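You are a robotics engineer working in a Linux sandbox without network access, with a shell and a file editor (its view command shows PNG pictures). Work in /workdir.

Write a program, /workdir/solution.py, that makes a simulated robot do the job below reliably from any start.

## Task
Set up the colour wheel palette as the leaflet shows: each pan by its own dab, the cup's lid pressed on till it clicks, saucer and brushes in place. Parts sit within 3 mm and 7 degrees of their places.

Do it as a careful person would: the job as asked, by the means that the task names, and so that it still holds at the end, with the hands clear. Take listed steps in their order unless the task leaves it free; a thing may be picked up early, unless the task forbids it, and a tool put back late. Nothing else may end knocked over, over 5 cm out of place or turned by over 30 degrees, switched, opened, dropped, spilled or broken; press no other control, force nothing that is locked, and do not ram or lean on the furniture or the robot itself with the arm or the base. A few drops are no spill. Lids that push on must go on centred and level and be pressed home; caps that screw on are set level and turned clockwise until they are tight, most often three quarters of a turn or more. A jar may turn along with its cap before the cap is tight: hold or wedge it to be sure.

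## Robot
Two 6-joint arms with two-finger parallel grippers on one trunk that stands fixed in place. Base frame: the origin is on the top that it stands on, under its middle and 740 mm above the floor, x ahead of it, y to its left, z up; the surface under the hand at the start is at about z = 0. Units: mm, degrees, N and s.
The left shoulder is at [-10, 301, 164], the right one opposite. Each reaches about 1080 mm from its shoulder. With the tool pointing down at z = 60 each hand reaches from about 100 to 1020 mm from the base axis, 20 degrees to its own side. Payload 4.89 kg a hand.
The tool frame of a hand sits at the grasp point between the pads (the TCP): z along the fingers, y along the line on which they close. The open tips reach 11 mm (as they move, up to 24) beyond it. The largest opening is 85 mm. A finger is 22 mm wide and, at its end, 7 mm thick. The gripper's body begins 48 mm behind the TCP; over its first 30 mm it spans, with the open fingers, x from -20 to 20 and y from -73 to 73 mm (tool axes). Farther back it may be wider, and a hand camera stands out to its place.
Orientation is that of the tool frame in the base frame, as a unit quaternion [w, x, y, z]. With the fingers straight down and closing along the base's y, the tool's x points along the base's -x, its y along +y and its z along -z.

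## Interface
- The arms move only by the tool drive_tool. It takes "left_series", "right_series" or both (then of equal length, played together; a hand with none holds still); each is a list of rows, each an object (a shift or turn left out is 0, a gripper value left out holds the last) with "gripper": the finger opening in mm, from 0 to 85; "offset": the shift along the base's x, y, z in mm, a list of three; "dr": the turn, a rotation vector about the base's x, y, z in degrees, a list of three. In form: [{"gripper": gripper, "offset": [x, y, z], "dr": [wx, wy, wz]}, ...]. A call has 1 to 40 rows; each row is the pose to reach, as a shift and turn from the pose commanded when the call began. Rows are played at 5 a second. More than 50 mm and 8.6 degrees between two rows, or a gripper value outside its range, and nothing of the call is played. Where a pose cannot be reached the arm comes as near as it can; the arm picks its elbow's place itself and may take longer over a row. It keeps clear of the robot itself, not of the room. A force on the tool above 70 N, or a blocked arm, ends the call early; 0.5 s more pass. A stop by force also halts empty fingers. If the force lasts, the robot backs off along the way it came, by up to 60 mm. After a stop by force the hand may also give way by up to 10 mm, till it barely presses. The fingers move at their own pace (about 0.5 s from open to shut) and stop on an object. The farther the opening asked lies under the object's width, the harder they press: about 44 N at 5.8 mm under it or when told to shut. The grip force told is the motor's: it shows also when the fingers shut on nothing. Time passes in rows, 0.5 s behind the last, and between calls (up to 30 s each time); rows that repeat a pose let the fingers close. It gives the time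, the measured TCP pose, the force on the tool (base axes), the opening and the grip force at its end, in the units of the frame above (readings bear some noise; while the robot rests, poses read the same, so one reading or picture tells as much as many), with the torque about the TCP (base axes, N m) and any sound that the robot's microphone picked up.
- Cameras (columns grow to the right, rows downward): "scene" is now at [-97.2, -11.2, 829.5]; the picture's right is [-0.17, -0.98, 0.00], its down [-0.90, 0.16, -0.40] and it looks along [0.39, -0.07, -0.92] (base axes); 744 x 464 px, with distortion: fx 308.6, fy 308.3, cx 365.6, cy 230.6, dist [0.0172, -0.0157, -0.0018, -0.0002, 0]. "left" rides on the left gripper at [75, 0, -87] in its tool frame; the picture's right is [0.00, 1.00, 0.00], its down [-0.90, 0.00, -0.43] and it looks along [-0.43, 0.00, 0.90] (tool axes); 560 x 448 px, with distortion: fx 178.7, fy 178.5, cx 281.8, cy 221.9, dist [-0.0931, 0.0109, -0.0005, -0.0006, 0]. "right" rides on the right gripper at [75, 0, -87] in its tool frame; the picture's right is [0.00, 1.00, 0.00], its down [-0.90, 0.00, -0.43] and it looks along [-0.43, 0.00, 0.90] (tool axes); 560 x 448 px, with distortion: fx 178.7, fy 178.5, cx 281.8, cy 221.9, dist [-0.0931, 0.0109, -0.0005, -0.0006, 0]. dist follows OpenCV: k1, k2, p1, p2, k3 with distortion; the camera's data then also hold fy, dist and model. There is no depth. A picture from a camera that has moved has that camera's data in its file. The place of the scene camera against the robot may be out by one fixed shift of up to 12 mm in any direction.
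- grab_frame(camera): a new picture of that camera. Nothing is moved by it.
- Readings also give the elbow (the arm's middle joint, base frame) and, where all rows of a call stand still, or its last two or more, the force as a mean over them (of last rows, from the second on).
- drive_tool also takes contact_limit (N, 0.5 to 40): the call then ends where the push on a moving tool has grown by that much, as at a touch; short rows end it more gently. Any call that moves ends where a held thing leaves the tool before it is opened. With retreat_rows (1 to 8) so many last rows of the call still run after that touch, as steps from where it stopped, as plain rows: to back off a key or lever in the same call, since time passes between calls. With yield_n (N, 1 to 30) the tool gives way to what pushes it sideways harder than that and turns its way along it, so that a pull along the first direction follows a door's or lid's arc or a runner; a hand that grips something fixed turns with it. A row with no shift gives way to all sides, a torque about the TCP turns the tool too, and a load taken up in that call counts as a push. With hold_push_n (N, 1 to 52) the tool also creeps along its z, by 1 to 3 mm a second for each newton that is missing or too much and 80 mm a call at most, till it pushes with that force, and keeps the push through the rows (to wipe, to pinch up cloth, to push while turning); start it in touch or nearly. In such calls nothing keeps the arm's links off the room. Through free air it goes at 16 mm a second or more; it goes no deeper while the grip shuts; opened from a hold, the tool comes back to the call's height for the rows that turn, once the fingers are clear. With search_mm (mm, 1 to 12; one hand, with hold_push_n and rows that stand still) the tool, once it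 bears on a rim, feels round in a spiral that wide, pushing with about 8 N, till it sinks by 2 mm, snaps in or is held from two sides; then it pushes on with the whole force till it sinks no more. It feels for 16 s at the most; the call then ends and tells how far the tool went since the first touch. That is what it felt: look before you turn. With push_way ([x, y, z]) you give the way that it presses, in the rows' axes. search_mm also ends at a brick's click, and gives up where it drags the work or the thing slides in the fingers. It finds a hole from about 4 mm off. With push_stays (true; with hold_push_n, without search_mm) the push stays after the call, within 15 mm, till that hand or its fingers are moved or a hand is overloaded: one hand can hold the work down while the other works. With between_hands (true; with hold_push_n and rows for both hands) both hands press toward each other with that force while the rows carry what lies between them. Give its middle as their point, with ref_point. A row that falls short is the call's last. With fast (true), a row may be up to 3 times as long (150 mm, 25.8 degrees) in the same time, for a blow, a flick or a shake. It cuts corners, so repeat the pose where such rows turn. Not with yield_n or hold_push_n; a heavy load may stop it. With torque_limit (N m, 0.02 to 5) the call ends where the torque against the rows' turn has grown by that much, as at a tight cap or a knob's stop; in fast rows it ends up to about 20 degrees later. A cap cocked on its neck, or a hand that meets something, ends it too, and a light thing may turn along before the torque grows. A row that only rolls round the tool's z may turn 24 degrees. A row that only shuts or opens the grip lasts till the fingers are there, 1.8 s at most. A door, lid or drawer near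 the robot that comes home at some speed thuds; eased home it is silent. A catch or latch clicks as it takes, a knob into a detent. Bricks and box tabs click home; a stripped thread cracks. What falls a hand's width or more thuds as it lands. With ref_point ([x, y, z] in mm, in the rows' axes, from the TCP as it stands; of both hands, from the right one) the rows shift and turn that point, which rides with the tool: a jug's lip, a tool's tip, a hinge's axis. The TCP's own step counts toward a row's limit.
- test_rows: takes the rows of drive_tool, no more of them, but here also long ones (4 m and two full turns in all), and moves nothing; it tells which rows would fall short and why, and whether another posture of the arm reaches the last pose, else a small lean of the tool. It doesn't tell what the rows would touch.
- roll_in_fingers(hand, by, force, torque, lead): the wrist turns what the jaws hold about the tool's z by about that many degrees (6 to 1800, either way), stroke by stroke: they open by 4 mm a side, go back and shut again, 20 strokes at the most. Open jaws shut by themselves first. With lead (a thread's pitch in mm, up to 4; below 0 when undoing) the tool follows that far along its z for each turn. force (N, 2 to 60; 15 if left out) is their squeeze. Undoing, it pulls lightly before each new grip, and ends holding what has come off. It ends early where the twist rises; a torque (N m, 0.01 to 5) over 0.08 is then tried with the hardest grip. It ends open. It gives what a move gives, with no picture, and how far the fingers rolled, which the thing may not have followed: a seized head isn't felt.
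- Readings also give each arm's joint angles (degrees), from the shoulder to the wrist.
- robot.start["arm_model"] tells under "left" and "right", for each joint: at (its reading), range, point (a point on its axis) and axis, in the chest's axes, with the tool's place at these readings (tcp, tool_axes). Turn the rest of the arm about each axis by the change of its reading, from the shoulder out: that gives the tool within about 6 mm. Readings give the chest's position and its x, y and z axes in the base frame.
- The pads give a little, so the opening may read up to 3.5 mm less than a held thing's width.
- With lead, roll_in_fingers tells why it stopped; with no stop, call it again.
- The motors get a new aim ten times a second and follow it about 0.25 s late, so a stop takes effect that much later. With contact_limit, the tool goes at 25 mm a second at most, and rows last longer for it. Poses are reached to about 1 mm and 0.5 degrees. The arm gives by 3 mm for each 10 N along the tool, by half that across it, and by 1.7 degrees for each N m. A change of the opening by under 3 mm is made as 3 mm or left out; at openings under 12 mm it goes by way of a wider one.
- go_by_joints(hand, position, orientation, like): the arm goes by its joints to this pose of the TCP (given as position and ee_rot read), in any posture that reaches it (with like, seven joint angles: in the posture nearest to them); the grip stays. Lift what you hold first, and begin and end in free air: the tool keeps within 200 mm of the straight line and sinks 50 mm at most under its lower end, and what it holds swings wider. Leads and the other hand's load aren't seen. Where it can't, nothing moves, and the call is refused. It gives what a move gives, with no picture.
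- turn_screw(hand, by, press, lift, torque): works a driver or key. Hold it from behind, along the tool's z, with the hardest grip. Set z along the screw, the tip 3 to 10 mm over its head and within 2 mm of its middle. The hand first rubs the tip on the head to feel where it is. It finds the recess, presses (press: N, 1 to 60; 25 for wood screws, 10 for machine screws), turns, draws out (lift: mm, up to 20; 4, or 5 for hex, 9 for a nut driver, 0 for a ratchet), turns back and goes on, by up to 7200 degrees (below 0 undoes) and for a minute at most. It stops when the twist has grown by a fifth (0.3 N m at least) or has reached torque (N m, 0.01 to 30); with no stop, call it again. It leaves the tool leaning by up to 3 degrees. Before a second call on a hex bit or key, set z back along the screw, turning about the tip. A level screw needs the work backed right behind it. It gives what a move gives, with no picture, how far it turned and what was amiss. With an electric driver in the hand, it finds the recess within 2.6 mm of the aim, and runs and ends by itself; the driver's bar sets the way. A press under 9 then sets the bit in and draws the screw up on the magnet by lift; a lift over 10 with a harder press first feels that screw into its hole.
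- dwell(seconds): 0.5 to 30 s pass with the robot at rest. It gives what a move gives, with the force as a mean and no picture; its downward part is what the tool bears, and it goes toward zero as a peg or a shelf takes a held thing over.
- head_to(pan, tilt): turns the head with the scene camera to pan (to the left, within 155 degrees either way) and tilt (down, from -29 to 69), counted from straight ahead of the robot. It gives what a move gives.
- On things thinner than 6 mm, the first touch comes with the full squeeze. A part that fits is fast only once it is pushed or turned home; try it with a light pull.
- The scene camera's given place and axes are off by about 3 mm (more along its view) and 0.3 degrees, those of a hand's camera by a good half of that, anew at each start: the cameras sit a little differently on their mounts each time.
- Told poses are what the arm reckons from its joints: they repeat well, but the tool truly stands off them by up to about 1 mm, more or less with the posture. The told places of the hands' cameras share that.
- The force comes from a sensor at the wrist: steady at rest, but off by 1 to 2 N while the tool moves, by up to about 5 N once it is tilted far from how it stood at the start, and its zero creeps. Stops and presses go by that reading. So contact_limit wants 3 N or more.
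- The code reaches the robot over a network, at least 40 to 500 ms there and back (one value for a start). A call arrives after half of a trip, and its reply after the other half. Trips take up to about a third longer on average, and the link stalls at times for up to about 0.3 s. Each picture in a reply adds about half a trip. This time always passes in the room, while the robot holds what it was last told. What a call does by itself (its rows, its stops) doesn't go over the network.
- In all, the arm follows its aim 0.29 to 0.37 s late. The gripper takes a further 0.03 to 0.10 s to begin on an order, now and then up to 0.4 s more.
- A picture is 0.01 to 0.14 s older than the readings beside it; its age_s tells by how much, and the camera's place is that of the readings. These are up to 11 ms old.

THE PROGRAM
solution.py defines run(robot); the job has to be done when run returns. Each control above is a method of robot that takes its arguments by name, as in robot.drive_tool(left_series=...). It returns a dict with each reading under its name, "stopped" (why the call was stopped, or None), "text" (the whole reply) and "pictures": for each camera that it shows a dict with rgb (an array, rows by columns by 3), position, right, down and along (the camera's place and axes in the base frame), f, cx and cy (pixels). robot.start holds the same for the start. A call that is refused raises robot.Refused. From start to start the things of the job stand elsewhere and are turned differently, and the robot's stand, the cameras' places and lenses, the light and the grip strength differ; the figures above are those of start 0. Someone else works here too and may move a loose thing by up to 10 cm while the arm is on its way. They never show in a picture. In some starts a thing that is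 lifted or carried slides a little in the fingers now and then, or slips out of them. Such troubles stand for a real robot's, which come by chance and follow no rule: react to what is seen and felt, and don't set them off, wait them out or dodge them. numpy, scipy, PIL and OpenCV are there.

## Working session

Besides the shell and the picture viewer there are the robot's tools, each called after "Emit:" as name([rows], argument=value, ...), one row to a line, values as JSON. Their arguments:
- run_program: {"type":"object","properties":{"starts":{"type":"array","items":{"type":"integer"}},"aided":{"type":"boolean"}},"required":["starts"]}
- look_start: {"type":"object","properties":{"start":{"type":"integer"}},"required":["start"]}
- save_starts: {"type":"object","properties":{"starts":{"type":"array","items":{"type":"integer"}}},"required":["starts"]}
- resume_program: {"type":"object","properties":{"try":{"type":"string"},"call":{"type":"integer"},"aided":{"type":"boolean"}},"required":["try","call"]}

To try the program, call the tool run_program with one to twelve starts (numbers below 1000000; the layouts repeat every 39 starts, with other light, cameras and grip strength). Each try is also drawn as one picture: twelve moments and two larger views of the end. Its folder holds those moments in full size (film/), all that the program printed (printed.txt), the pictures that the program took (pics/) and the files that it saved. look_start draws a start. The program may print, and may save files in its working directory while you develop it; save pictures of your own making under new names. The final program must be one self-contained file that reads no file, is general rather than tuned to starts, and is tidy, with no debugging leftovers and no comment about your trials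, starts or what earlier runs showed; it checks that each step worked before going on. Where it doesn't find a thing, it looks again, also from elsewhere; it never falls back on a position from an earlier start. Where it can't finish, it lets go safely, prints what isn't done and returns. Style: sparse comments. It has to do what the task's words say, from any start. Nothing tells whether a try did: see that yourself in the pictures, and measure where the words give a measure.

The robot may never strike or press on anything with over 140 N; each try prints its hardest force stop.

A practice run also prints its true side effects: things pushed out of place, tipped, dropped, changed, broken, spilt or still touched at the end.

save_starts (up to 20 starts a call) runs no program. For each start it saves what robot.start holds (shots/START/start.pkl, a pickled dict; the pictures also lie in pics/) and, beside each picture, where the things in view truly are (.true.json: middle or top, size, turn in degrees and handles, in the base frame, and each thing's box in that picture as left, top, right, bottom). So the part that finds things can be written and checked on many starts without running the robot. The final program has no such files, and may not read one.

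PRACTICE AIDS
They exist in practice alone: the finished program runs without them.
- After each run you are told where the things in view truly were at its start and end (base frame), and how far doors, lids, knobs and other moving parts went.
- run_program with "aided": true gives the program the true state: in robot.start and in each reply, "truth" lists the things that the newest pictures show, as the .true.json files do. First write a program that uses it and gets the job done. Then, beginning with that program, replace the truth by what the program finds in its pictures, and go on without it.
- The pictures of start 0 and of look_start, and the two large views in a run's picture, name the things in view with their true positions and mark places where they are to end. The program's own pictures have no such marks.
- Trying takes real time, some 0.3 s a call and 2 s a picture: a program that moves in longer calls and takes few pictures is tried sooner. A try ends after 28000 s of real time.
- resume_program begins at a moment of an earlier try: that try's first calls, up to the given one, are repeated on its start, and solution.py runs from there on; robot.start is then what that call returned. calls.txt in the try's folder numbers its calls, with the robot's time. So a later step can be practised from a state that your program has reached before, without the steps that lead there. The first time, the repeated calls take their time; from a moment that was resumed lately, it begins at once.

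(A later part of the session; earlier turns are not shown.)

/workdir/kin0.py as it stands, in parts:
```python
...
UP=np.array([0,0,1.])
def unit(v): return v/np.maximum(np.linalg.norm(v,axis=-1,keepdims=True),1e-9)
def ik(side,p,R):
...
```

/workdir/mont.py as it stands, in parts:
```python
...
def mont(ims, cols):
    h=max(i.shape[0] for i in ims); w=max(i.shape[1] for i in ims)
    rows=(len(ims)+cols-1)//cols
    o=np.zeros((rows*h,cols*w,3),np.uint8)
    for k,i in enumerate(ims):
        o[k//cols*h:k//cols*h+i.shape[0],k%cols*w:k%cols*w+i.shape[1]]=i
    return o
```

Emit:
run_program(starts=[0], aided=true)

```text
start 0: the program ran to its end; ended at 136 s after 683 calls; force stops 0; side effects: none; picture: runs/009_start0/film.png
truly, at the start (base frame, mm): colour wheel palette middle [226.0, -9.0, 18.0], turned -1.0 degrees; blue paint pan middle [203.0, 404.0, 12.0], turned 172.0 degrees; orange paint pan middle [178.0, 287.0, 12.0], turned -69.0 degrees; black paint pan middle [188.0, 211.0, 14.0], turned -74.0 degrees; green paint pan middle [260.0, 332.0, 14.0], turned -49.0 degrees; pink paint pan middle [314.0, 292.0, 14.0], turned -154.0 degrees; grey paint pan middle [307.0, 163.0, 8.0], turned -5.0 degrees; red paint pan middle [215.0, -206.0, 11.0], turned 0.0 degrees; teal paint pan middle [171.0, -291.0, 11.0], turned -107.0 degrees; brown paint pan middle [187.0, -422.0, 14.0], turned -23.0 degrees; yellow paint pan middle [301.0, -208.0, 12.0], turned 101.0 degrees; purple paint pan middle [246.0, -331.0, 14.0], turned -68.0 degrees; beige paint pan middle [293.0, -437.0, 11.0], turned 168.0 degrees; wash brush middle [362.0, -332.0, 76.0], turned -90.0 degrees; quill brush middle [362.0, -394.0, 76.0], turned -90.0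 degrees; water cup middle [412.0, 261.0, 27.0], turned -38.0 degrees
truly, at the end (base frame, mm): colour wheel palette middle [226.0, -9.0, 18.0], turned -1.0 degrees; blue paint pan middle [203.0, 404.0, 12.0], turned 172.0 degrees; orange paint pan middle [178.0, 287.0, 12.0], turned -69.0 degrees; black paint pan middle [188.0, 211.0, 14.0], turned -74.0 degrees; green paint pan middle [260.0, 332.0, 14.0], turned -49.0 degrees; pink paint pan middle [314.0, 292.0, 14.0], turned -154.0 degrees; grey paint pan middle [307.0, 163.0, 8.0], turned -5.0 degrees; red paint pan middle [215.0, -206.0, 11.0], turned 0.0 degrees; teal paint pan middle [171.0, -291.0, 11.0], turned -107.0 degrees; brown paint pan middle [187.0, -422.0, 14.0], turned -23.0 degrees; yellow paint pan middle [301.0, -208.0, 12.0], turned 101.0 degrees; purple paint pan middle [246.0, -331.0, 14.0], turned -68.0 degrees; beige paint pan middle [293.0, -437.0, 11.0], turned 168.0 degrees; wash brush middle [362.0, -332.0, 76.0], turned -90.0 degrees; quill brush middle [362.0, -394.0, 76.0], turned -90.0 degrees; water cup middle [412.0, 261.0, 27.0], turned -38.0 degrees
e last pose from here)", 'left hand would fall short': "row 19, 20, 21, 22, 23 (row 19: the arm would meet the robot's body; short by 10.0 mm and 0.0 degrees; no clear posture reaches the last pose from here)", 'truth': [{'name': 'colour wheel palette', 'centre': [226.0, -9.0, 18.0], 'size': [311.0, 220.0, 36.0], 'yaw': -1.0, 'tilt': 0, 'foot_top_z': [0.0, 36.0]}, {'name': 'blue paint pan', 'centre': [203.0, 404.0, 12.0], 'size': [34.0, 22.0, 16.0], 'yaw': 172.0, 'tilt': 27, 'foot_top_z': [-1.0, 24.0]}, {'name': 'orange paint pan', 'centre': [178.0, 287.0, 12.0], 'size': [34.0, 22.0, 16.0], 'yaw': -69.0, 'tilt': 18, 'foot_top_z':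 [0.0, 25.0]}, {'name': 'black paint pan', 'centre': [188.0, 211.0, 14.0], 'size': [34.0, 22.0, 16.0], 'yaw': -74.0, 'tilt': 0, 'foot_top_z': [6.0, 22.0]}, {'name': 'green paint pan', 'centre': [260.0, 332.0, 14.0], 'size': [34.0, 22.0, 16.0], 'yaw': -49.0, 'tilt': 0, 'foot_top_z': [6.0, 22.0]}, {'name': 'pink paint pan', 'centre': [314.0, 292.0, 14.0], 'size': [34.0, 22.0, 16.0], 'yaw': -154.0, 'tilt': 0, 'foot_top_z': [6.0, 22.0]}, {'name': 'grey paint pan', 'centre': [307.0, 163.0, 8.0], 'size': [34.0, 22.0, 16.0], 'yaw': -5.0, 'tilt': 0, 'foot_top_z': [0.0, 16.0]}, {'name': 'red paint pan', 'centre': [215.0, -206.0, 11.0], 'size': [34.0, 22.0, 16.0], 'yaw': 0.0, 'tilt': 21, 'foot_top_z': [0.0, 22.0]}, {'name': 'teal paint pan', 'centre': [171.0, -291.0, 11.0], 'size': [34.0, 22.0, 16.0], 'yaw': -107.0, 'tilt': 19, 'foot_top_z': [0.0, 23.0]}, {'name': 'brown paint pan', 'centre': [187.0, -422.0, 14.0], 'size': [34.0, 22.0, 16.0], 'yaw': -23.0, 'tilt': 0, 'foot_top_z': [6.0, 22.0]}, {'name': 'yellow paint pan', 'centre': [301.0, -208.0, 12.0], 'size': [34.0, 22.0, 16.0], 'yaw': 101.0, 'tilt': 16, 'foot_top_z': [0.0, 25.0]}, {'name': 'purple paint pan', 'centre': [246.0, -331.0, 14.0], 'size': [34.0, 22.0, 16.0], 'yaw': -68.0, 'tilt': 0, 'foot_top_z': [6.0, 22.0]}, {'name': 'beige paint pan', 'centre': [293.0, -437.0, 11.0], 'size': [34.0, 22.0, 16.0], 'yaw': 168.0, 'tilt': 22, 'foot_top_z': [0.0, 23.0]}, {'name': 'wash brush', 'centre': [362.0, -332.0, 76.0], 'size': [15.0, 15.0, 140.0], 'yaw': -90.0, 'tilt': 0, 'foot_top_z': [6.0, 146.0]}, {'name': 'quill brush', 'centre': [362.0, -394.0, 76.0], 'size': [12.0, 12.0, 140.0], 'yaw': -90.0, 'tilt': 0, 'foot_top_z': [6.0, 146.0]}, {'name': 'water cup', 'centre': [412.0, 261.0, 27.0], 'size': [48.0, 48.0, 44.0], 'yaw': -38.0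, 'tilt': 13, 'foot_top_z': [-3.0, 56.0]}], 'pictures': {}}
```

```bash
cd /workdir; ls; cat kin0.py; cat cam.py; cat base.py; cat tr.py; cat mont.py
```

```text
base.py
cam.py
fit0.py
kin0.py
mont.py
pics
runs
shots
solution.py
start0
tmp
tr.py
import numpy as np
UP=np.array([0,0,1.])
def unit(v): return v/np.maximum(np.linalg.norm(v,axis=-1,keepdims=True),1e-9)
def ik(side,p,R):
    base=np.array([60,420.*side,164])
    z=R[...,2]; c=p-242*z; d=c-base
    r=np.hypot(d[...,0],d[...,1])
    psi=np.arctan2(d[...,1],d[...,0])+side*np.arcsin(np.minimum(134/r,1))
    u=np.stack([np.cos(psi),np.sin(psi),0*psi],-1); v=side*np.cross(u,UP)
    a=unit(side*np.cross(v,z))
    w=c-100*a
    wr,wz=((w-base)*u).sum(-1),w[...,2]-164
    el=np.arccos(np.clip((wr**2+wz**2-425**2-392**2)/(2*425*392),-1,1))
    sh=np.arctan2(wr,wz)-np.arctan2(392*np.sin(el),425+392*np.cos(el))
    e=base+425*(np.sin(sh)[...,None]*u+np.cos(sh)[...,None]*UP)
    roll=np.degrees(np.arctan2((R[...,1]*a).sum(-1),-(R[...,0]*a).sum(-1)))
    return dict(base=base,u=u,v=v,a=a,c=c,w=w,e=e,psi=np.degrees(psi),sh=np.degrees(sh),el=np.degrees(el),roll=roll,r=r)
import numpy as np, cv2
class Cam:
    def __init__(s,p):
        s.rgb=p.get('rgb'); s.o=np.array(p['position'],float)
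        M=np.array([p['right'],p['down'],p['along']],float)
        u,_,v=np.linalg.svd(M); s.R=u@v
        s.K=np.array([[p['f'],0,p['cx']],[0,p.get('fy',p['f']),p['cy']],[0,0,1.]]); s.d=np.array(p.get('dist',[0]*5),float)
    def proj(s,P):
        P=np.asarray(P,float); c=(P-s.o)@s.R.T
        z=np.maximum(c[...,2],1e-3); x=c[...,0]/z; y=c[...,1]/z; r=x*x+y*y
        k1,k2,p1,p2,k3=s.d; f=1+r*(k1+r*(k2+r*k3))
        u=x*f+2*p1*x*y+p2*(r+2*x*x); v=y*f+p1*(r+2*y*y)+2*p2*x*y
        return np.stack([u*s.K[0,0]+s.K[0,2],v*s.K[1,1]+s.K[1,2]],-1)
    def ray(s,uv):
        uv=np.asarray(uv,float); n=cv2.undistortPointsIter(uv.reshape(-1,1,2),s.K,s.d,None,None,(3,50,1e-7)).reshape(uv.shape)
        d=np.concatenate([n,np.ones(n.shape[:-1]+(1,))],-1)@s.R
        return d/np.linalg.norm(d,axis=-1,keepdims=True)
    def onz(s,uv,z):
        d=s.ray(uv); return s.o+d*((z-s.o[2])/d[...,2:3])
    def rect(s,c,ex,ey,w,h,res):
        a=(np.arange(int(w/res))+.5)*res-w/2; b=(np.arange(int(h/res))+.5)*res-h/2
        P=np.array(c,float)+a[None,:,None]*np.array(ex,float)+b[:,None,None]*np.array(ey,float)
        uv=s.proj(P).astype(np.float32)
        return cv2.remap(s.rgb,uv[...,0],uv[...,1],cv2.INTER_CUBIC)
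def tri(cams,uvs):
    A=np.zeros((3,3));b=np.zeros(3)
    for c,u in zip(cams,uvs):
        d=c.ray(np.array(u,float)); M=np.eye(3)-np.outer(d,d); A+=M;b+=M@c.o
    return np.linalg.solve(A,b)
import numpy as np, pickle, time
from scipy.spatial.transform import Rotation as Rot
def quat(q): return Rot.from_quat([q[1],q[2],q[3],q[0]])
DOWN=Rot.from_matrix(np.diag([-1.,1,-1]))
def ori(yaw,pitch=0): return Rot.from_euler('z',yaw,degrees=True)*Rot.from_euler('y',pitch,degrees=True)*DOWN
class A:
    def __init__(s,r): s.r=r; s.last=r.start; s.n=0; s.log=[]
    def pose(s,h): return np.array(s.last[h+'_position']),quat(s.last[h+'_ee_rot'])
    def go(s,h,p,R,g=None,step=40,hold=0,**k):
        p0,R0=s.pose(h); d=np.array(p)-p0; w=(R*R0.inv()).as_rotvec(degrees=True)
        n=int(max(np.linalg.norm(d)/step,np.linalg.norm(w)/8))+1
        rows=[dict(offset=(d*i/n).tolist(),dr=(w*i/n).tolist()) for i in list(range(1,n+1))+[n]*hold]
        if g is not None:
            for r in rows: r['gripper']=g
        s.last=s.r.drive_tool(**{h+'_series':rows},**k)
        p1,R1=s.pose(h)
        print(h,np.round(p,1),'err',(p1-p).round(2),(R1*R.inv()).as_rotvec(degrees=True).round(2),s.last['stopped'],'F',s.last[h+'_contact_force'],s.last[h+'_wrist_torque'],'g',s.last[h+'_opening'],s.last[h+'_finger_force'],s.last['time_s'])
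    def rel(s,h,d=(0,0,0),w=(0,0,0),g=None,n=1,**k):
        p0,R0=s.pose(h)
        row=dict(offset=list(d),dr=list(w))
        if g is not None: row['gripper']=g
        s.last=s.r.drive_tool(**{h+'_series':[row]*n},**k)
        p1,R1=s.pose(h)
        print('rel',h,d,w,'->',(p1-p0).round(2),(R1*R0.inv()).as_rotvec(degrees=True).round(2),s.last['stopped'],'F',s.last[h+'_contact_force'],'g',s.last[h+'_opening'],s.last[h+'_finger_force'],s.last['time_s'])
    def pic(s,h):
        r=s.r.grab_frame(camera=h)
        s.log.append(dict(pic=r['pictures'][h],truth=r.get('truth'),hand=h,pose=(s.last.get(h+'_position'),s.last.get(h+'_ee_rot')),opening=s.last.get(h+'_opening')))
        return r
    def save(s): pickle.dump(s.log,open('log.pkl','wb'))
import json,glob
def truth(s):
    T={}
    for c in ['scene','left','right']:
        for t in json.load(open(f'shots/{s}/pics/000_{c}.true.json'))['things']:
            T.setdefault(t['name'],t)
    return T
import sys, cv2, numpy as np
def mont(ims, cols):
    h=max(i.shape[0] for i in ims); w=max(i.shape[1] for i in ims)
    rows=(len(ims)+cols-1)//cols
    o=np.zeros((rows*h,cols*w,3),np.uint8)
    for k,i in enumerate(ims):
        o[k//cols*h:k//cols*h+i.shape[0],k%cols*w:k%cols*w+i.shape[1]]=i
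    return o
```

```bash
cd /workdir; cat fit0.py; cat solution.py; ls runs; ls shots/0 shots/0/pics
```

```text
import numpy as np, cv2
from scipy.optimize import least_squares
from scipy.spatial.transform import Rotation as Rot
def rz(a):
    c,s=np.cos(np.radians(a)),np.sin(np.radians(a)); return np.array([[c,-s,0],[s,c,0],[0,0,1]])
def sample(img,uv):
    return cv2.remap(img,uv[...,0].astype(np.float32),uv[...,1].astype(np.float32),cv2.INTER_CUBIC,borderMode=cv2.BORDER_REPLICATE)
def rect_edge(c,a,L,W,n=(6,4)):
    P=[];N=[]
    for s in (-1,1):
        for t in np.linspace(-.38,.38,n[0]): P.append([t*L,s*W/2,0]);N.append([0,s,0])
        for t in np.linspace(-.33,.33,n[1]): P.append([s*L/2,t*W,0]);N.append([s,0,0])
    return np.array(P)@rz(a).T+c,np.array(N,float)@rz(a).T
def circ(c,r,n=24):
    a=np.arange(n)*2*np.pi/n; N=np.c_[np.cos(a),np.sin(a),0*a]; return N*r+c,N
def edges(cam,img,P,N,reach):
    a=cam.proj(P); T=np.cross(N,[0,0,1.]); t=cam.proj(P+.1*T)-a; n=np.c_[t[:,1],-t[:,0]]; n/=np.linalg.norm(n,axis=1,keepdims=True)
    n*=np.sign(((cam.proj(P+.1*N)-a)*n).sum(1))[:,None]
    s=np.arange(-reach-1,reach+1.01,.25)
    pr=sample(img,a[:,None]+s[None,:,None]*n[:,None])
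    g=pr[:,6:]-pr[:,:-6]; s=s[3:-3]
    k=g[:,1:-1].argmax(1)+1; i=np.arange(len(k))
    l,m,r=g[i,k-1],g[i,k],g[i,k+1]
    d=s[k]+.25*np.clip(.5*(l-r)/np.minimum(l-2*m+r,-1e-6),-1,1)
    h,w=img.shape[:2]
    ok=(m>=l)&(m>=r)&(m>5)&(a[:,0]>3)&(a[:,0]<w-4)&(a[:,1]>3)&(a[:,1]<h-4)
    return a+d[:,None]*n,n,ok
def pal_model(rw=72,L=35.2,W=23.2,rc=24.6,rs=136,R=110):
    E=[rect_edge(rz(30*k)@[rw,0,0],30*k,L,W) for k in range(12)]+[circ([0,0,0],rc),circ([-rs,0,0],rc)]
    return np.vstack([e[0] for e in E]),np.vstack([e[1] for e in E])
def fit_pal(cam,x):
    img=cam.rgb.astype(np.float32).mean(2); P,N=pal_model(); x=np.array(x,float)
    def f(x): 
        R=Rot.from_rotvec([x[4],x[5],0],degrees=True).as_matrix()@rz(x[3]); return P@R.T+x[:3],N@R.T
    for reach in (6,3,2,2):
        q,n,ok=edges(cam,img,*f(x),reach)
        r=least_squares(lambda x:((cam.proj(f(x)[0])-q)*n).sum(1)[ok],x,loss='cauchy',f_scale=reach/5); x=r.x
    return x,ok.sum(),np.median(abs(r.fun))
import numpy as np, pickle, time
from scipy.spatial.transform import Rotation as Rot
def quat(q): return Rot.from_quat([q[1],q[2],q[3],q[0]])
DOWN=Rot.from_matrix(np.diag([-1.,1,-1]))
def ori(yaw,pitch=0): return Rot.from_euler('z',yaw,degrees=True)*Rot.from_euler('y',pitch,degrees=True)*DOWN
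class A:
    def __init__(s,r): s.r=r; s.last=r.start; s.n=0; s.log=[]
    def pose(s,h): return np.array(s.last[h+'_position']),quat(s.last[h+'_ee_rot'])
    def go(s,h,p,R,g=None,step=40,hold=0,**k):
        p0,R0=s.pose(h); d=np.array(p)-p0; w=(R*R0.inv()).as_rotvec(degrees=True)
        n=int(max(np.linalg.norm(d)/step,np.linalg.norm(w)/8))+1
        rows=[dict(offset=(d*i/n).tolist(),dr=(w*i/n).tolist()) for i in list(range(1,n+1))+[n]*hold]
        if g is not None:
            for r in rows: r['gripper']=g
        s.last=s.r.drive_tool(**{h+'_series':rows},**k)
        p1,R1=s.pose(h)
        print(h,np.round(p,1),'err',(p1-p).round(2),(R1*R.inv()).as_rotvec(degrees=True).round(2),s.last['stopped'],'F',s.last[h+'_contact_force'],s.last[h+'_wrist_torque'],'g',s.last[h+'_opening'],s.last[h+'_finger_force'],s.last['time_s'])
    def rel(s,h,d=(0,0,0),w=(0,0,0),g=None,n=1,**k):
        p0,R0=s.pose(h)
        row=dict(offset=list(d),dr=list(w))
        if g is not None: row['gripper']=g
        s.last=s.r.drive_tool(**{h+'_series':[row]*n},**k)
        p1,R1=s.pose(h)
        print('rel',h,d,w,'->',(p1-p0).round(2),(R1*R0.inv()).as_rotvec(degrees=True).round(2),s.last['stopped'],'F',s.last[h+'_contact_force'],'g',s.last[h+'_opening'],s.last[h+'_finger_force'],s.last['time_s'])
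    def pic(s,h):
        r=s.r.grab_frame(camera=h)
        s.log.append(dict(pic=r['pictures'][h],truth=r.get('truth'),hand=h,pose=(s.last.get(h+'_position'),s.last.get(h+'_ee_rot')),opening=s.last.get(h+'_opening')))
        return r
    def save(s): pickle.dump(s.log,open('log.pkl','wb'))
import numpy as np
UP=np.array([0,0,1.])
def unit(v): return v/np.maximum(np.linalg.norm(v,axis=-1,keepdims=True),1e-9)
def ik(side,p,R):
    base=np.array([60,420.*side,164])
    z=R[...,2]; c=p-242*z; d=c-base
    r=np.hypot(d[...,0],d[...,1])
    psi=np.arctan2(d[...,1],d[...,0])+side*np.arcsin(np.minimum(134/r,1))
    u=np.stack([np.cos(psi),np.sin(psi),0*psi],-1); v=side*np.cross(u,UP)
    a=unit(side*np.cross(v,z))
    w=c-100*a
    wr,wz=((w-base)*u).sum(-1),w[...,2]-164
    el=np.arccos(np.clip((wr**2+wz**2-425**2-392**2)/(2*425*392),-1,1))
    sh=np.arctan2(wr,wz)-np.arctan2(392*np.sin(el),425+392*np.cos(el))
    e=base+425*(np.sin(sh)[...,None]*u+np.cos(sh)[...,None]*UP)
    roll=np.degrees(np.arctan2((R[...,1]*a).sum(-1),-(R[...,0]*a).sum(-1)))
    return dict(base=base,u=u,v=v,a=a,c=c,w=w,e=e,psi=np.degrees(psi),sh=np.degrees(sh),el=np.degrees(el),roll=roll,r=r)
def run(robot):
    a=A(robot); rng=np.random.default_rng(1); out=[]
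    a.go('left',[430,200,290],ori(0)); a.go('left',[430,400,300],ori(0)); a.go('right',[480,-500,280],ori(0))
    for h,sd,N in (('right',-1,520),('left',1,160)):
        p0,R0=a.pose(h); n=0
        while n<N:
            mast=rng.random()<.25
            c=np.array([0,0,0.]) if mast else np.array([60,420.*sd,0])
            b=np.radians(rng.uniform(-60,60) if mast else -sd*rng.uniform(-50,75)); o=np.array([np.cos(b),np.sin(b),0])
            z=rng.uniform(20,50) if rng.random()<.6 else rng.uniform(50,220)
            ld=b+rng.normal()*.9; lean=rng.uniform(0,30 if mast else 55)
            R=Rot.from_rotvec(np.cross(UP,[np.cos(ld),np.sin(ld),0])*lean,degrees=True)*ori(rng.uniform(-180,180))
            rs=np.linspace(260,70,20) if mast else np.linspace(290,100,20)
            P=c+rs[:,None]*o+z*UP
            k=ik(sd,P,np.tile(R.as_matrix(),(20,1,1)))
            if abs(k['roll']).max()>165 or k['el'][0]>160: continue
            k0=ik(sd,p0,R0.as_matrix())
            w=(R*R0.inv()).as_rotvec(degrees=True)
            mid=np.array([430,sd*250,250.])
            Rm=Rot.from_rotvec(np.outer(np.linspace(0,1,20),w),degrees=True)*R0
            km=ik(sd,np.tile(mid,(20,1)),Rm.as_matrix())
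            if abs(km['roll']).max()>165: continue
            rows=[dict(offset=(mid-p0).tolist()),dict(offset=(mid-p0).tolist(),dr=w.tolist()),dict(offset=(P[0]+o*60-p0).tolist(),dr=w.tolist())]+[dict(offset=(p-p0).tolist(),dr=w.tolist()) for p in P]
            r=robot.test_rows(**{h+'_series':rows}); n+=1
            out.append((sd,mast,P,R.as_matrix(),r['text']))
            if n<4: print(r)
    pickle.dump(out,open('reach.pkl','wb'))
003_start4
004_start0
005_start1
006_start1
007_start1
008_start3
009_start0
shots/0:
pics
start.pkl

shots/0/pics:
000_left.json
000_left.png
000_left.true.json
000_right.json
000_right.png
000_right.true.json
000_scene.json
000_scene.png
000_scene.true.json
```

```bash
cd /workdir; cat > an_reach.py <<'E'
import pickle,re,numpy as np,collections
from kin0 import *
D=pickle.load(open('runs/009_start0/reach.pkl','rb'))
C=collections.Counter()
for sd,mast,P,R,t in D:
    for m in re.findall(r'row (\d+): ([^;)]*)',t): C[(mast,m[1])]+=1
print(C)
for d in D[:12]: print(d[0],d[1],d[4][:700]);print()
E
python3 an_reach.py
```

```text
Counter({(False, "the arm would meet the robot's body"): 504, (True, "the arm would meet the robot's body"): 69, (True, 'the arm would meet the other arm'): 28, (False, 'joint 6 at its end (1 is at the shoulder'): 13, (True, 'joint 6 at its end (1 is at the shoulder'): 3})
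-1 False right hand would fall short: row 18, 19, 20, 21, 22, 23 (row 18: the arm would meet the robot's body; short by 6.0 mm and 0.0 degrees; no clear posture reaches the last pose from here)

-1 False right hand would fall short: row 18, 19, 20, 21, 22, 23 (row 18: the arm would meet the robot's body; short by 11.0 mm and 0.0 degrees; no clear posture reaches the last pose from here)

-1 False right hand would fall short: row 16, 17, 18, 19, 20, 21, 22, 23 (row 16: the arm would meet the robot's body; short by 9.0 mm and 0.0 degrees; no clear posture reaches the last pose from here)

-1 False right hand would fall short: row 11, 12, 13, 14, 15, 16, 17, 18, 19, 20, 21, 22, 23 (row 11: the arm would meet the robot's body; short by 6.0 mm and 0.0 degrees; no clear posture reaches the last pose from here)

-1 True right hand would fall short: row 3, 4, 5, 6, 7, 8, 9, 10, 11, 12, 13, 14, 15, 16, 17, 18, 19, 20, 21, 22, 23 (row 3: the arm would meet the other arm; short by 62.0 mm and 0.0 degrees; no clear posture reaches the last pose from here; it does with the tool turned by [-14.0, 1.0, 6.0] degrees about the base axes)

-1 False right hand would fall short: row 21, 22, 23 (row 21: the arm would meet the robot's body; short by 12.0 mm and 0.0 degrees; no clear posture reaches the last pose from here)

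-1 False right hand would fall short: row 15, 16, 17, 18, 19, 20, 21, 22, 23 (row 15: the arm would meet the robot's body; short by 9.0 mm and 0.0 degrees; no clear posture reaches the last pose from here)

-1 False right hand would fall short: row 19, 20, 21, 22, 23 (row 19: the arm would meet the robot's body; short by 7.0 mm and 0.0 degrees; no clear posture reaches the last pose from here)

-1 True every row is in reach

-1 False right hand would fall short: row 22, 23 (row 22: the arm would meet the robot's body; short by 5.0 mm and 0.0 degrees; no clear posture reaches the last pose from here)

-1 False right hand would fall short: row 19, 20, 21, 22, 23 (row 19: the arm would meet the robot's body; short by 11.0 mm and 0.0 degrees; no clear posture reaches the last pose from here)

-1 True right hand would fall short: row 21, 22, 23 (row 21: the arm would meet the robot's body; short by 11.0 mm and 0.0 degrees; no clear posture reaches the last pose from here)
```

View /workdir/start0/pics/000_scene.png

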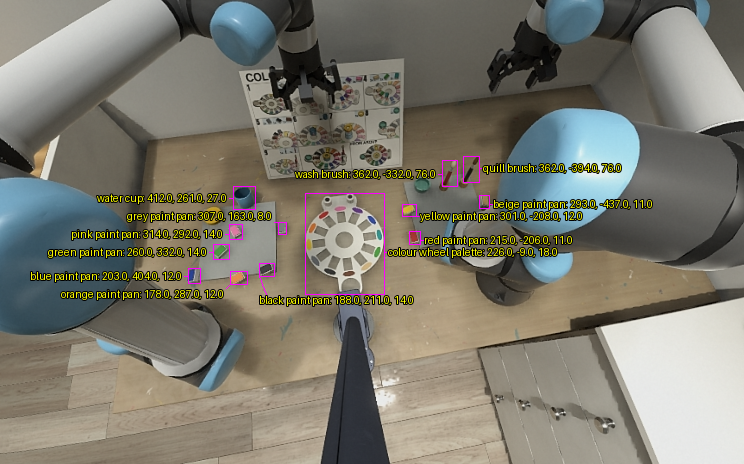

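```bash
cd /workdir; cat > an_reach.py <<'E'
import pickle,re,numpy as np,collections
from kin0 import *
from scipy.optimize import least_squares
D=pickle.load(open('runs/009_start0/reach.pkl','rb'))
B=[];free=[]
for sd,mast,P,R,t in D:
    m=re.search(r'\(row (\d+): ([^;]*); short by ([\d.]+) mm and ([\d.]+)',t)
    if not m:
        if 'every row' in t: free+= [(sd,p,R) for p in P[::2]]
        continue
    k=int(m[1])-4
    free+=[(sd,p,R) for p in P[:max(k-1,0)][::-1][::2]]
    if 'body' not in m[2] or k<1: continue
    o=unit(P[0]-P[1]); B.append((sd,P[k]+o*min(float(m[3]),10),R,mast,float(m[3]),o))
print(len(B),len(free),np.percentile([b[4] for b in B],[0,10,50,90,100]))
pickle.dump((B,free),open('tmp/bound.pkl','wb'))
E
python3 an_reach.py
cat > fit_reach.py <<'E'
import pickle,numpy as np
from kin0 import *
from scipy.optimize import least_squares
B,free=pickle.load(open('tmp/bound.pkl','rb'))
def prep(L):
    sd=np.array([b[0] for b in L]);P=np.array([b[1] for b in L]);R=np.array([b[2] for b in L])
    K={}
    for s in (1,-1):
        k=ik(s,P,R)
        for n,v in k.items():
            v=np.broadcast_to(v,P.shape) if n=='base' else v
            K[n]=np.where((sd==s).reshape([-1]+[1]*(v.ndim-1)),v,K.get(n,v))
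    return sd,P,R,K
def seg(p,a,b):
    d=b-a; t=np.clip(((p-a)*d).sum(-1)/(d*d).sum(-1),0,1); return np.linalg.norm(p-a-t[...,None]*d,axis=-1)
names=['tip+','tip-','knuck+','knuck-','body','cam','body2','w3','c','c2','w','w2']
def clear(x,sd,P,R,K):
    X,Y,Z=R[...,0],R[...,1],R[...,2]
    S=[(P+Y*45+Z*0,x[0]),(P-Y*45,x[0]),(P+Y*50-Z*50,x[1]),(P-Y*50-Z*50,x[1]),(P-Z*100,x[2]),(P+X*x[3]-Z*x[4],x[5]),(P-Z*150,x[6]),(P-Z*195,x[7]),(K['c'],x[8]),(K['c']+K['a']*x[9],x[8]),(K['w'],x[10]),(K['w']+K['v']*x[11],x[10])]
    b=K['base'];v=K['v'];e=K['e']
    F=[(b*[1,1,0],b+UP*x[12],x[13]),(b+v*x[14],b+v*x[15],x[16]),(b+v*138,e+v*138,x[17]),(b*0,b*0+UP*x[18],x[19]),(b*0+[x[20],0,0],b*0+[x[21],0,800],x[22])]
    return np.array([[seg(p,a,c)-r-q for a,c,q in F] for p,r in S])
x0=np.array([15,25,45,85,100,30,45,45,50,40,50,40, 0,75,60,150,65,60,60,50,0,0,30.])
b=prep(B);f=prep(free)
def res(x):
    return np.r_[clear(x,*b).min((0,1)),np.minimum(clear(x,*f).min((0,1)),0)*.5,(x-x0)*.05]
x=x0
for sc in (15,6,3): x=least_squares(res,x,loss='soft_l1',f_scale=sc).x
print(x.round(0))
c=clear(x,*b);m=c.min((0,1));print(np.percentile(m,[0,1,5,25,50,75,95,99,100]).round(1))
print(np.percentile(clear(x,*f).min((0,1)),[0,.1,1,5]).round(1))
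i=c.reshape(-1,len(m)).argmin(0)
for k in np.unique(i): print(names[k//5],k%5,(i==k).sum(),np.percentile(m[i==k],[0,10,50,90,100]).round(0))
E
time python3 fit_reach.py
```

```text
569 4333 [ 4.  4.  9. 12. 13.]
[  19.   33.   45.   76.  111.   28.   45.   45.   50.   40.   58.   16.
  -12.   91.   60.  150.   63.   83.   33.   48.   14. -124.   13.]
[-30.  -15.7  -9.1  -1.8   0.2   1.8   6.9   9.5  14.9]
[-21.8 -11.    2.5   9. ]
tip+ 0 79 [-29. -13.   1.   9.  10.]
tip+ 1 1 [3. 3. 3. 3. 3.]
tip+ 2 30 [-7. -4. -1.  2.  7.]
tip+ 3 33 [-14.  -1.   1.   3.   8.]
tip- 0 71 [-30. -11.   1.   7.   9.]
tip- 2 29 [-6. -5. -2.  2.  4.]
tip- 3 17 [-12.  -5.  -0.   2.   3.]
knuck+ 0 8 [-17. -14.  -2.   4.   5.]
knuck+ 2 53 [-6. -2.  1.  3.  9.]
knuck+ 3 4 [-5. -4. -3. -2. -1.]
knuck- 0 3 [-11. -10.  -3.  -0.   0.]
knuck- 2 46 [-7. -4. -0.  3. 15.]
knuck- 3 2 [-3. -3. -1. -0.  0.]
cam 0 6 [-7. -7. -6. -2. -2.]
cam 1 1 [-3. -3. -3. -3. -3.]
cam 2 58 [-8. -2.  1.  3.  7.]
cam 4 8 [-4. -2.  0.  2.  3.]
w 2 119 [-4. -2.  0.  2.  6.]
w2 4 1 [-0. -0. -0. -0. -0.]
real	0m13.110s
user	0m15.446s
sys	0m0.798s
```

```bash
cd /workdir; cat >> fit_reach.py <<'E'
sd,P,R,K=b
sel=(i%5==0)&(i//5<2)
sg=np.where(i//5==0,1,-1)
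T=P+R[...,1]*45*sg[:,None]-K['base']*[1,1,0]
for t,mm,s,r in sorted(zip(T[sel].tolist(),m[sel],sd[sel],R[sel]),key=lambda a:a[0][2])[::3]: print(s,round(np.hypot(t[0],t[1])),round(np.degrees(np.arctan2(t[1],t[0]))),round(t[2]),round(mm),r[2].round(2))
E
python3 fit_reach.py | tail -52; python3 -c "
import pickle;s=pickle.load(open('shots/0/start.pkl','rb'));print(s.keys());print(s['arm_model'])"
```

```text
w 2 119 [-4. -2.  0.  2.  6.]
w2 4 1 [-0. -0. -0. -0. -0.]
1 105 -46 19 -6 [ 0.75 -0.05 -0.66]
-1 111 6 27 1 [ 0.78  0.05 -0.63]
1 111 44 32 1 [ 0.66  0.1  -0.74]
-1 105 -32 36 -5 [ 0.71  0.24 -0.66]
-1 119 -12 40 9 [-0.3   0.39 -0.87]
1 116 -59 43 6 [ 0.53  0.43 -0.74]
-1 114 35 46 3 [-0.69 -0.2  -0.69]
-1 118 51 47 8 [-0.33 -0.44 -0.84]
1 109 40 49 -1 [ 0.47 -0.2  -0.86]
1 107 -28 50 -3 [-0.6   0.46 -0.66]
-1 117 56 50 6 [ 0.48  0.61 -0.63]
-1 118 62 51 8 [ 0.26  0.61 -0.74]
-1 119 -12 52 9 [ 0.24  0.45 -0.86]
-1 115 3 53 4 [-0.38  0.65 -0.65]
-1 116 -56 54 6 [-0.4   0.69 -0.6 ]
-1 113 70 54 3 [-0.02 -0.73 -0.68]
1 115 -64 55 5 [-0.2   0.43 -0.88]
-1 117 -2 56 7 [ 0.14 -0.78 -0.61]
-1 108 -29 59 -2 [ 0.14  0.46 -0.88]
-1 115 5 62 5 [ 0.24  0.31 -0.92]
1 113 -61 63 3 [ 0.34  0.41 -0.85]
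-1 111 -47 64 0 [-0.59  0.36 -0.72]
-1 113 -50 64 2 [ 0.62 -0.39 -0.68]
-1 105 89 65 -5 [-0.65 -0.41 -0.64]
-1 117 57 66 6 [ 0.63 -0.42 -0.65]
1 103 36 68 -7 [ 0.33 -0.54 -0.78]
-1 119 -3 69 9 [ 0.46  0.68 -0.57]
1 112 -34 71 2 [ 0.26 -0.57 -0.78]
-1 112 68 75 2 [-0.45 -0.66 -0.6 ]
1 118 7 79 7 [ 0.01  0.76 -0.65]
-1 116 47 81 6 [ 0.12  0.78 -0.62]
-1 110 63 83 -1 [-0.65 -0.39 -0.65]
-1 108 -43 85 -2 [ 0.09 -0.56 -0.83]
-1 81 -12 97 -29 [ 0.34  0.65 -0.68]
-1 99 47 104 -11 [-0.16  0.4  -0.9 ]
-1 96 -7 134 -14 [ 0.24  0.75 -0.62]
1 95 -69 140 -15 [-0.22  0.58 -0.79]
-1 100 8 147 -10 [-0.5   0.51 -0.7 ]
-1 103 76 153 -7 [-0.64  0.2  -0.74]
1 97 -5 162 -12 [ 0.59  0.54 -0.6 ]
-1 102 31 166 -7 [ 0.52 -0.33 -0.79]
-1 102 57 172 -7 [ 0.34 -0.59 -0.73]
1 100 7 180 -7 [ 0.44  0.68 -0.58]
-1 98 15 184 -7 [ 0.35  0.73 -0.59]
-1 99 30 195 -2 [-0.35  0.57 -0.75]
-1 103 67 202 4 [-0.08  0.24 -0.97]
1 97 18 208 2 [-0.51  0.07 -0.85]
-1 97 -56 218 7 [-0.22  0.42 -0.88]
-1 93 34 223 6 [-0.68 -0.33 -0.66]
-1 87 -34 230 7 [-0.06 -0.28 -0.96]
dict_keys(['stopped', 'text', 'time_s', 'left_position', 'left_ee_rot', 'left_contact_force', 'left_wrist_torque', 'left_opening', 'left_finger_force', 'left_joint angles', 'left_elbow', 'right_position', 'right_ee_rot', 'right_contact_force', 'right_wrist_torque', 'right_opening', 'right_finger_force', 'right_joint angles', 'right_elbow', 'chest position', 'chest axes', 'head pan, tilt', 'pictures', 'arm_model'])
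{'left': {'at': [30.56, 9.8, 0.0, 88.09, 97.95, 90.05, 30.72], 'range': [[-170.0, 170.0], [-95.0, 112.0], [0.0, 0.0], [2.0, 164.0], [-66.0, 273.0], [-170.0, 170.0], [-175.0, 175.0]], 'point': [[60.0, 420.0, 0.0], [-10.2, 301.2, 0.0], [-10.2, 301.2, 0.0], [118.7, 377.2, 418.8], [453.0, 179.8, 365.1], [388.5, 70.4, 365.1], [474.7, 19.6, 265.2]], 'axis': [[0.0, 0.0, -1.0], [0.5085, 0.8611, 0.0], [0.0, 0.0, 0.0], [0.5085, 0.8611, 0.0], [-0.5085, -0.8611, 0.0], [0.8611, -0.5085, 0.0012], [-0.0014, -0.0001, 1.0]], 'slides': [False, False, False, False, False, False, False], 'tcp': [474.9, 19.6, 123.1], 'tool_axes': [[-1.0, -0.0027, -0.0014], [-0.0027, 1.0, 0.0001], [0.0014, 0.0001, -1.0]]}, 'right': {'at': [-25.67, -14.08, 0.0, 112.79, 98.69, 90.0, -25.73], 'range': [[-170.0, 170.0], [-95.0, 112.0], [0.0, 0.0], [2.0, 164.0], [-66.0, 273.0], [-170.0, 170.0], [-175.0, 175.0]], 'point': [[60.0, -420.0, 0.0], [119.8, -295.6, 0.0], [119.8, -295.6, 0.0], [-30.2, -368.9, 412.3], [319.1, -536.8, 352.9], [374.1, -422.3, 352.9], [464.2, -465.6, 252.9]], 'axis': [[0.0, 0.0, 1.0], [0.4333, 0.9013, 0.0], [0.0, 0.0, 0.0], [0.4333, 0.9013, 0.0], [-0.4333, -0.9013, 0.0], [-0.9013, 0.4333, 0.0003], [-0.0003, 0.0001, -1.0]], 'slides': [False, False, False, False, False, False, False], 'tcp': [464.2, -465.6, 110.9], 'tool_axes': [[-1.0, -0.001, 0.0003], [-0.001, 1.0, 0.0001], [-0.0003, 0.0001, -1.0]]}}
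```

```bash
cd /workdir; cat > v1.py <<'E'
import pickle,numpy as np,cv2
from mont import mont
from cam import Cam
L=pickle.load(open('runs/007_start1/log.pkl','rb'))
print(len(L))
for i,l in enumerate(L): print(i,l['hand'],l['pose'],l['opening'])
cv2.imwrite('tmp/a.png',mont([l['pic']['rgb'][...,::-1] for l in L[:9]],3))
E
python3 v1.py
```

```text
18
0 left ([299.9, 277.6, 75.0], [-0.002, 0.456, 0.89, 0.004]) 50.4
1 left ([299.8, 276.3, 75.2], [0.0, 0.452, 0.892, 0.001]) 50.4
2 left ([299.6, 277.5, 41.1], [0.0, 0.455, 0.89, -0.003]) 36.4
3 left ([300.1, 277.4, 42.6], [0.002, 0.455, 0.89, -0.003]) 19.6
4 left ([300.7, 277.4, 81.0], [0.002, 0.455, 0.89, -0.003]) 19.6
5 left ([302.2, -103.3, 53.7], [-0.001, 0.706, 0.708, -0.002]) 19.6
6 left ([302.3, -104.3, 51.0], [0.004, 0.709, 0.705, 0.001]) 19.6
7 left ([303.3, -103.5, 51.1], [-0.001, 0.706, 0.708, -0.002]) 19.6
8 left ([301.5, -104.3, 50.7], [0.0, 0.706, 0.708, -0.001]) 19.6
9 left ([302.8, -102.9, 50.7], [0.0, 0.706, 0.708, -0.001]) 19.6
10 left ([301.5, -104.6, 51.2], [-0.002, 0.71, 0.705, 0.002]) 19.6
11 left ([304.7, -104.2, 51.8], [0.004, 0.706, 0.708, 0.001]) 19.6
12 left ([302.0, -101.4, 51.8], [0.0, 0.706, 0.708, -0.001]) 19.6
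13 left ([301.0, -106.8, 52.0], [0.0, 0.706, 0.708, -0.001]) 19.6
14 left ([302.2, -104.1, 45.8], [0.001, 0.709, 0.705, 0.0]) 19.6
15 left ([301.6, -103.4, 45.9], [0.001, 0.706, 0.708, 0.0]) 19.6
16 left ([301.6, -104.0, 45.8], [0.001, 0.707, 0.708, 0.0]) 19.6
17 left ([301.5, -103.9, 56.0], [0.002, 0.707, 0.708, -0.001]) 19.6
```

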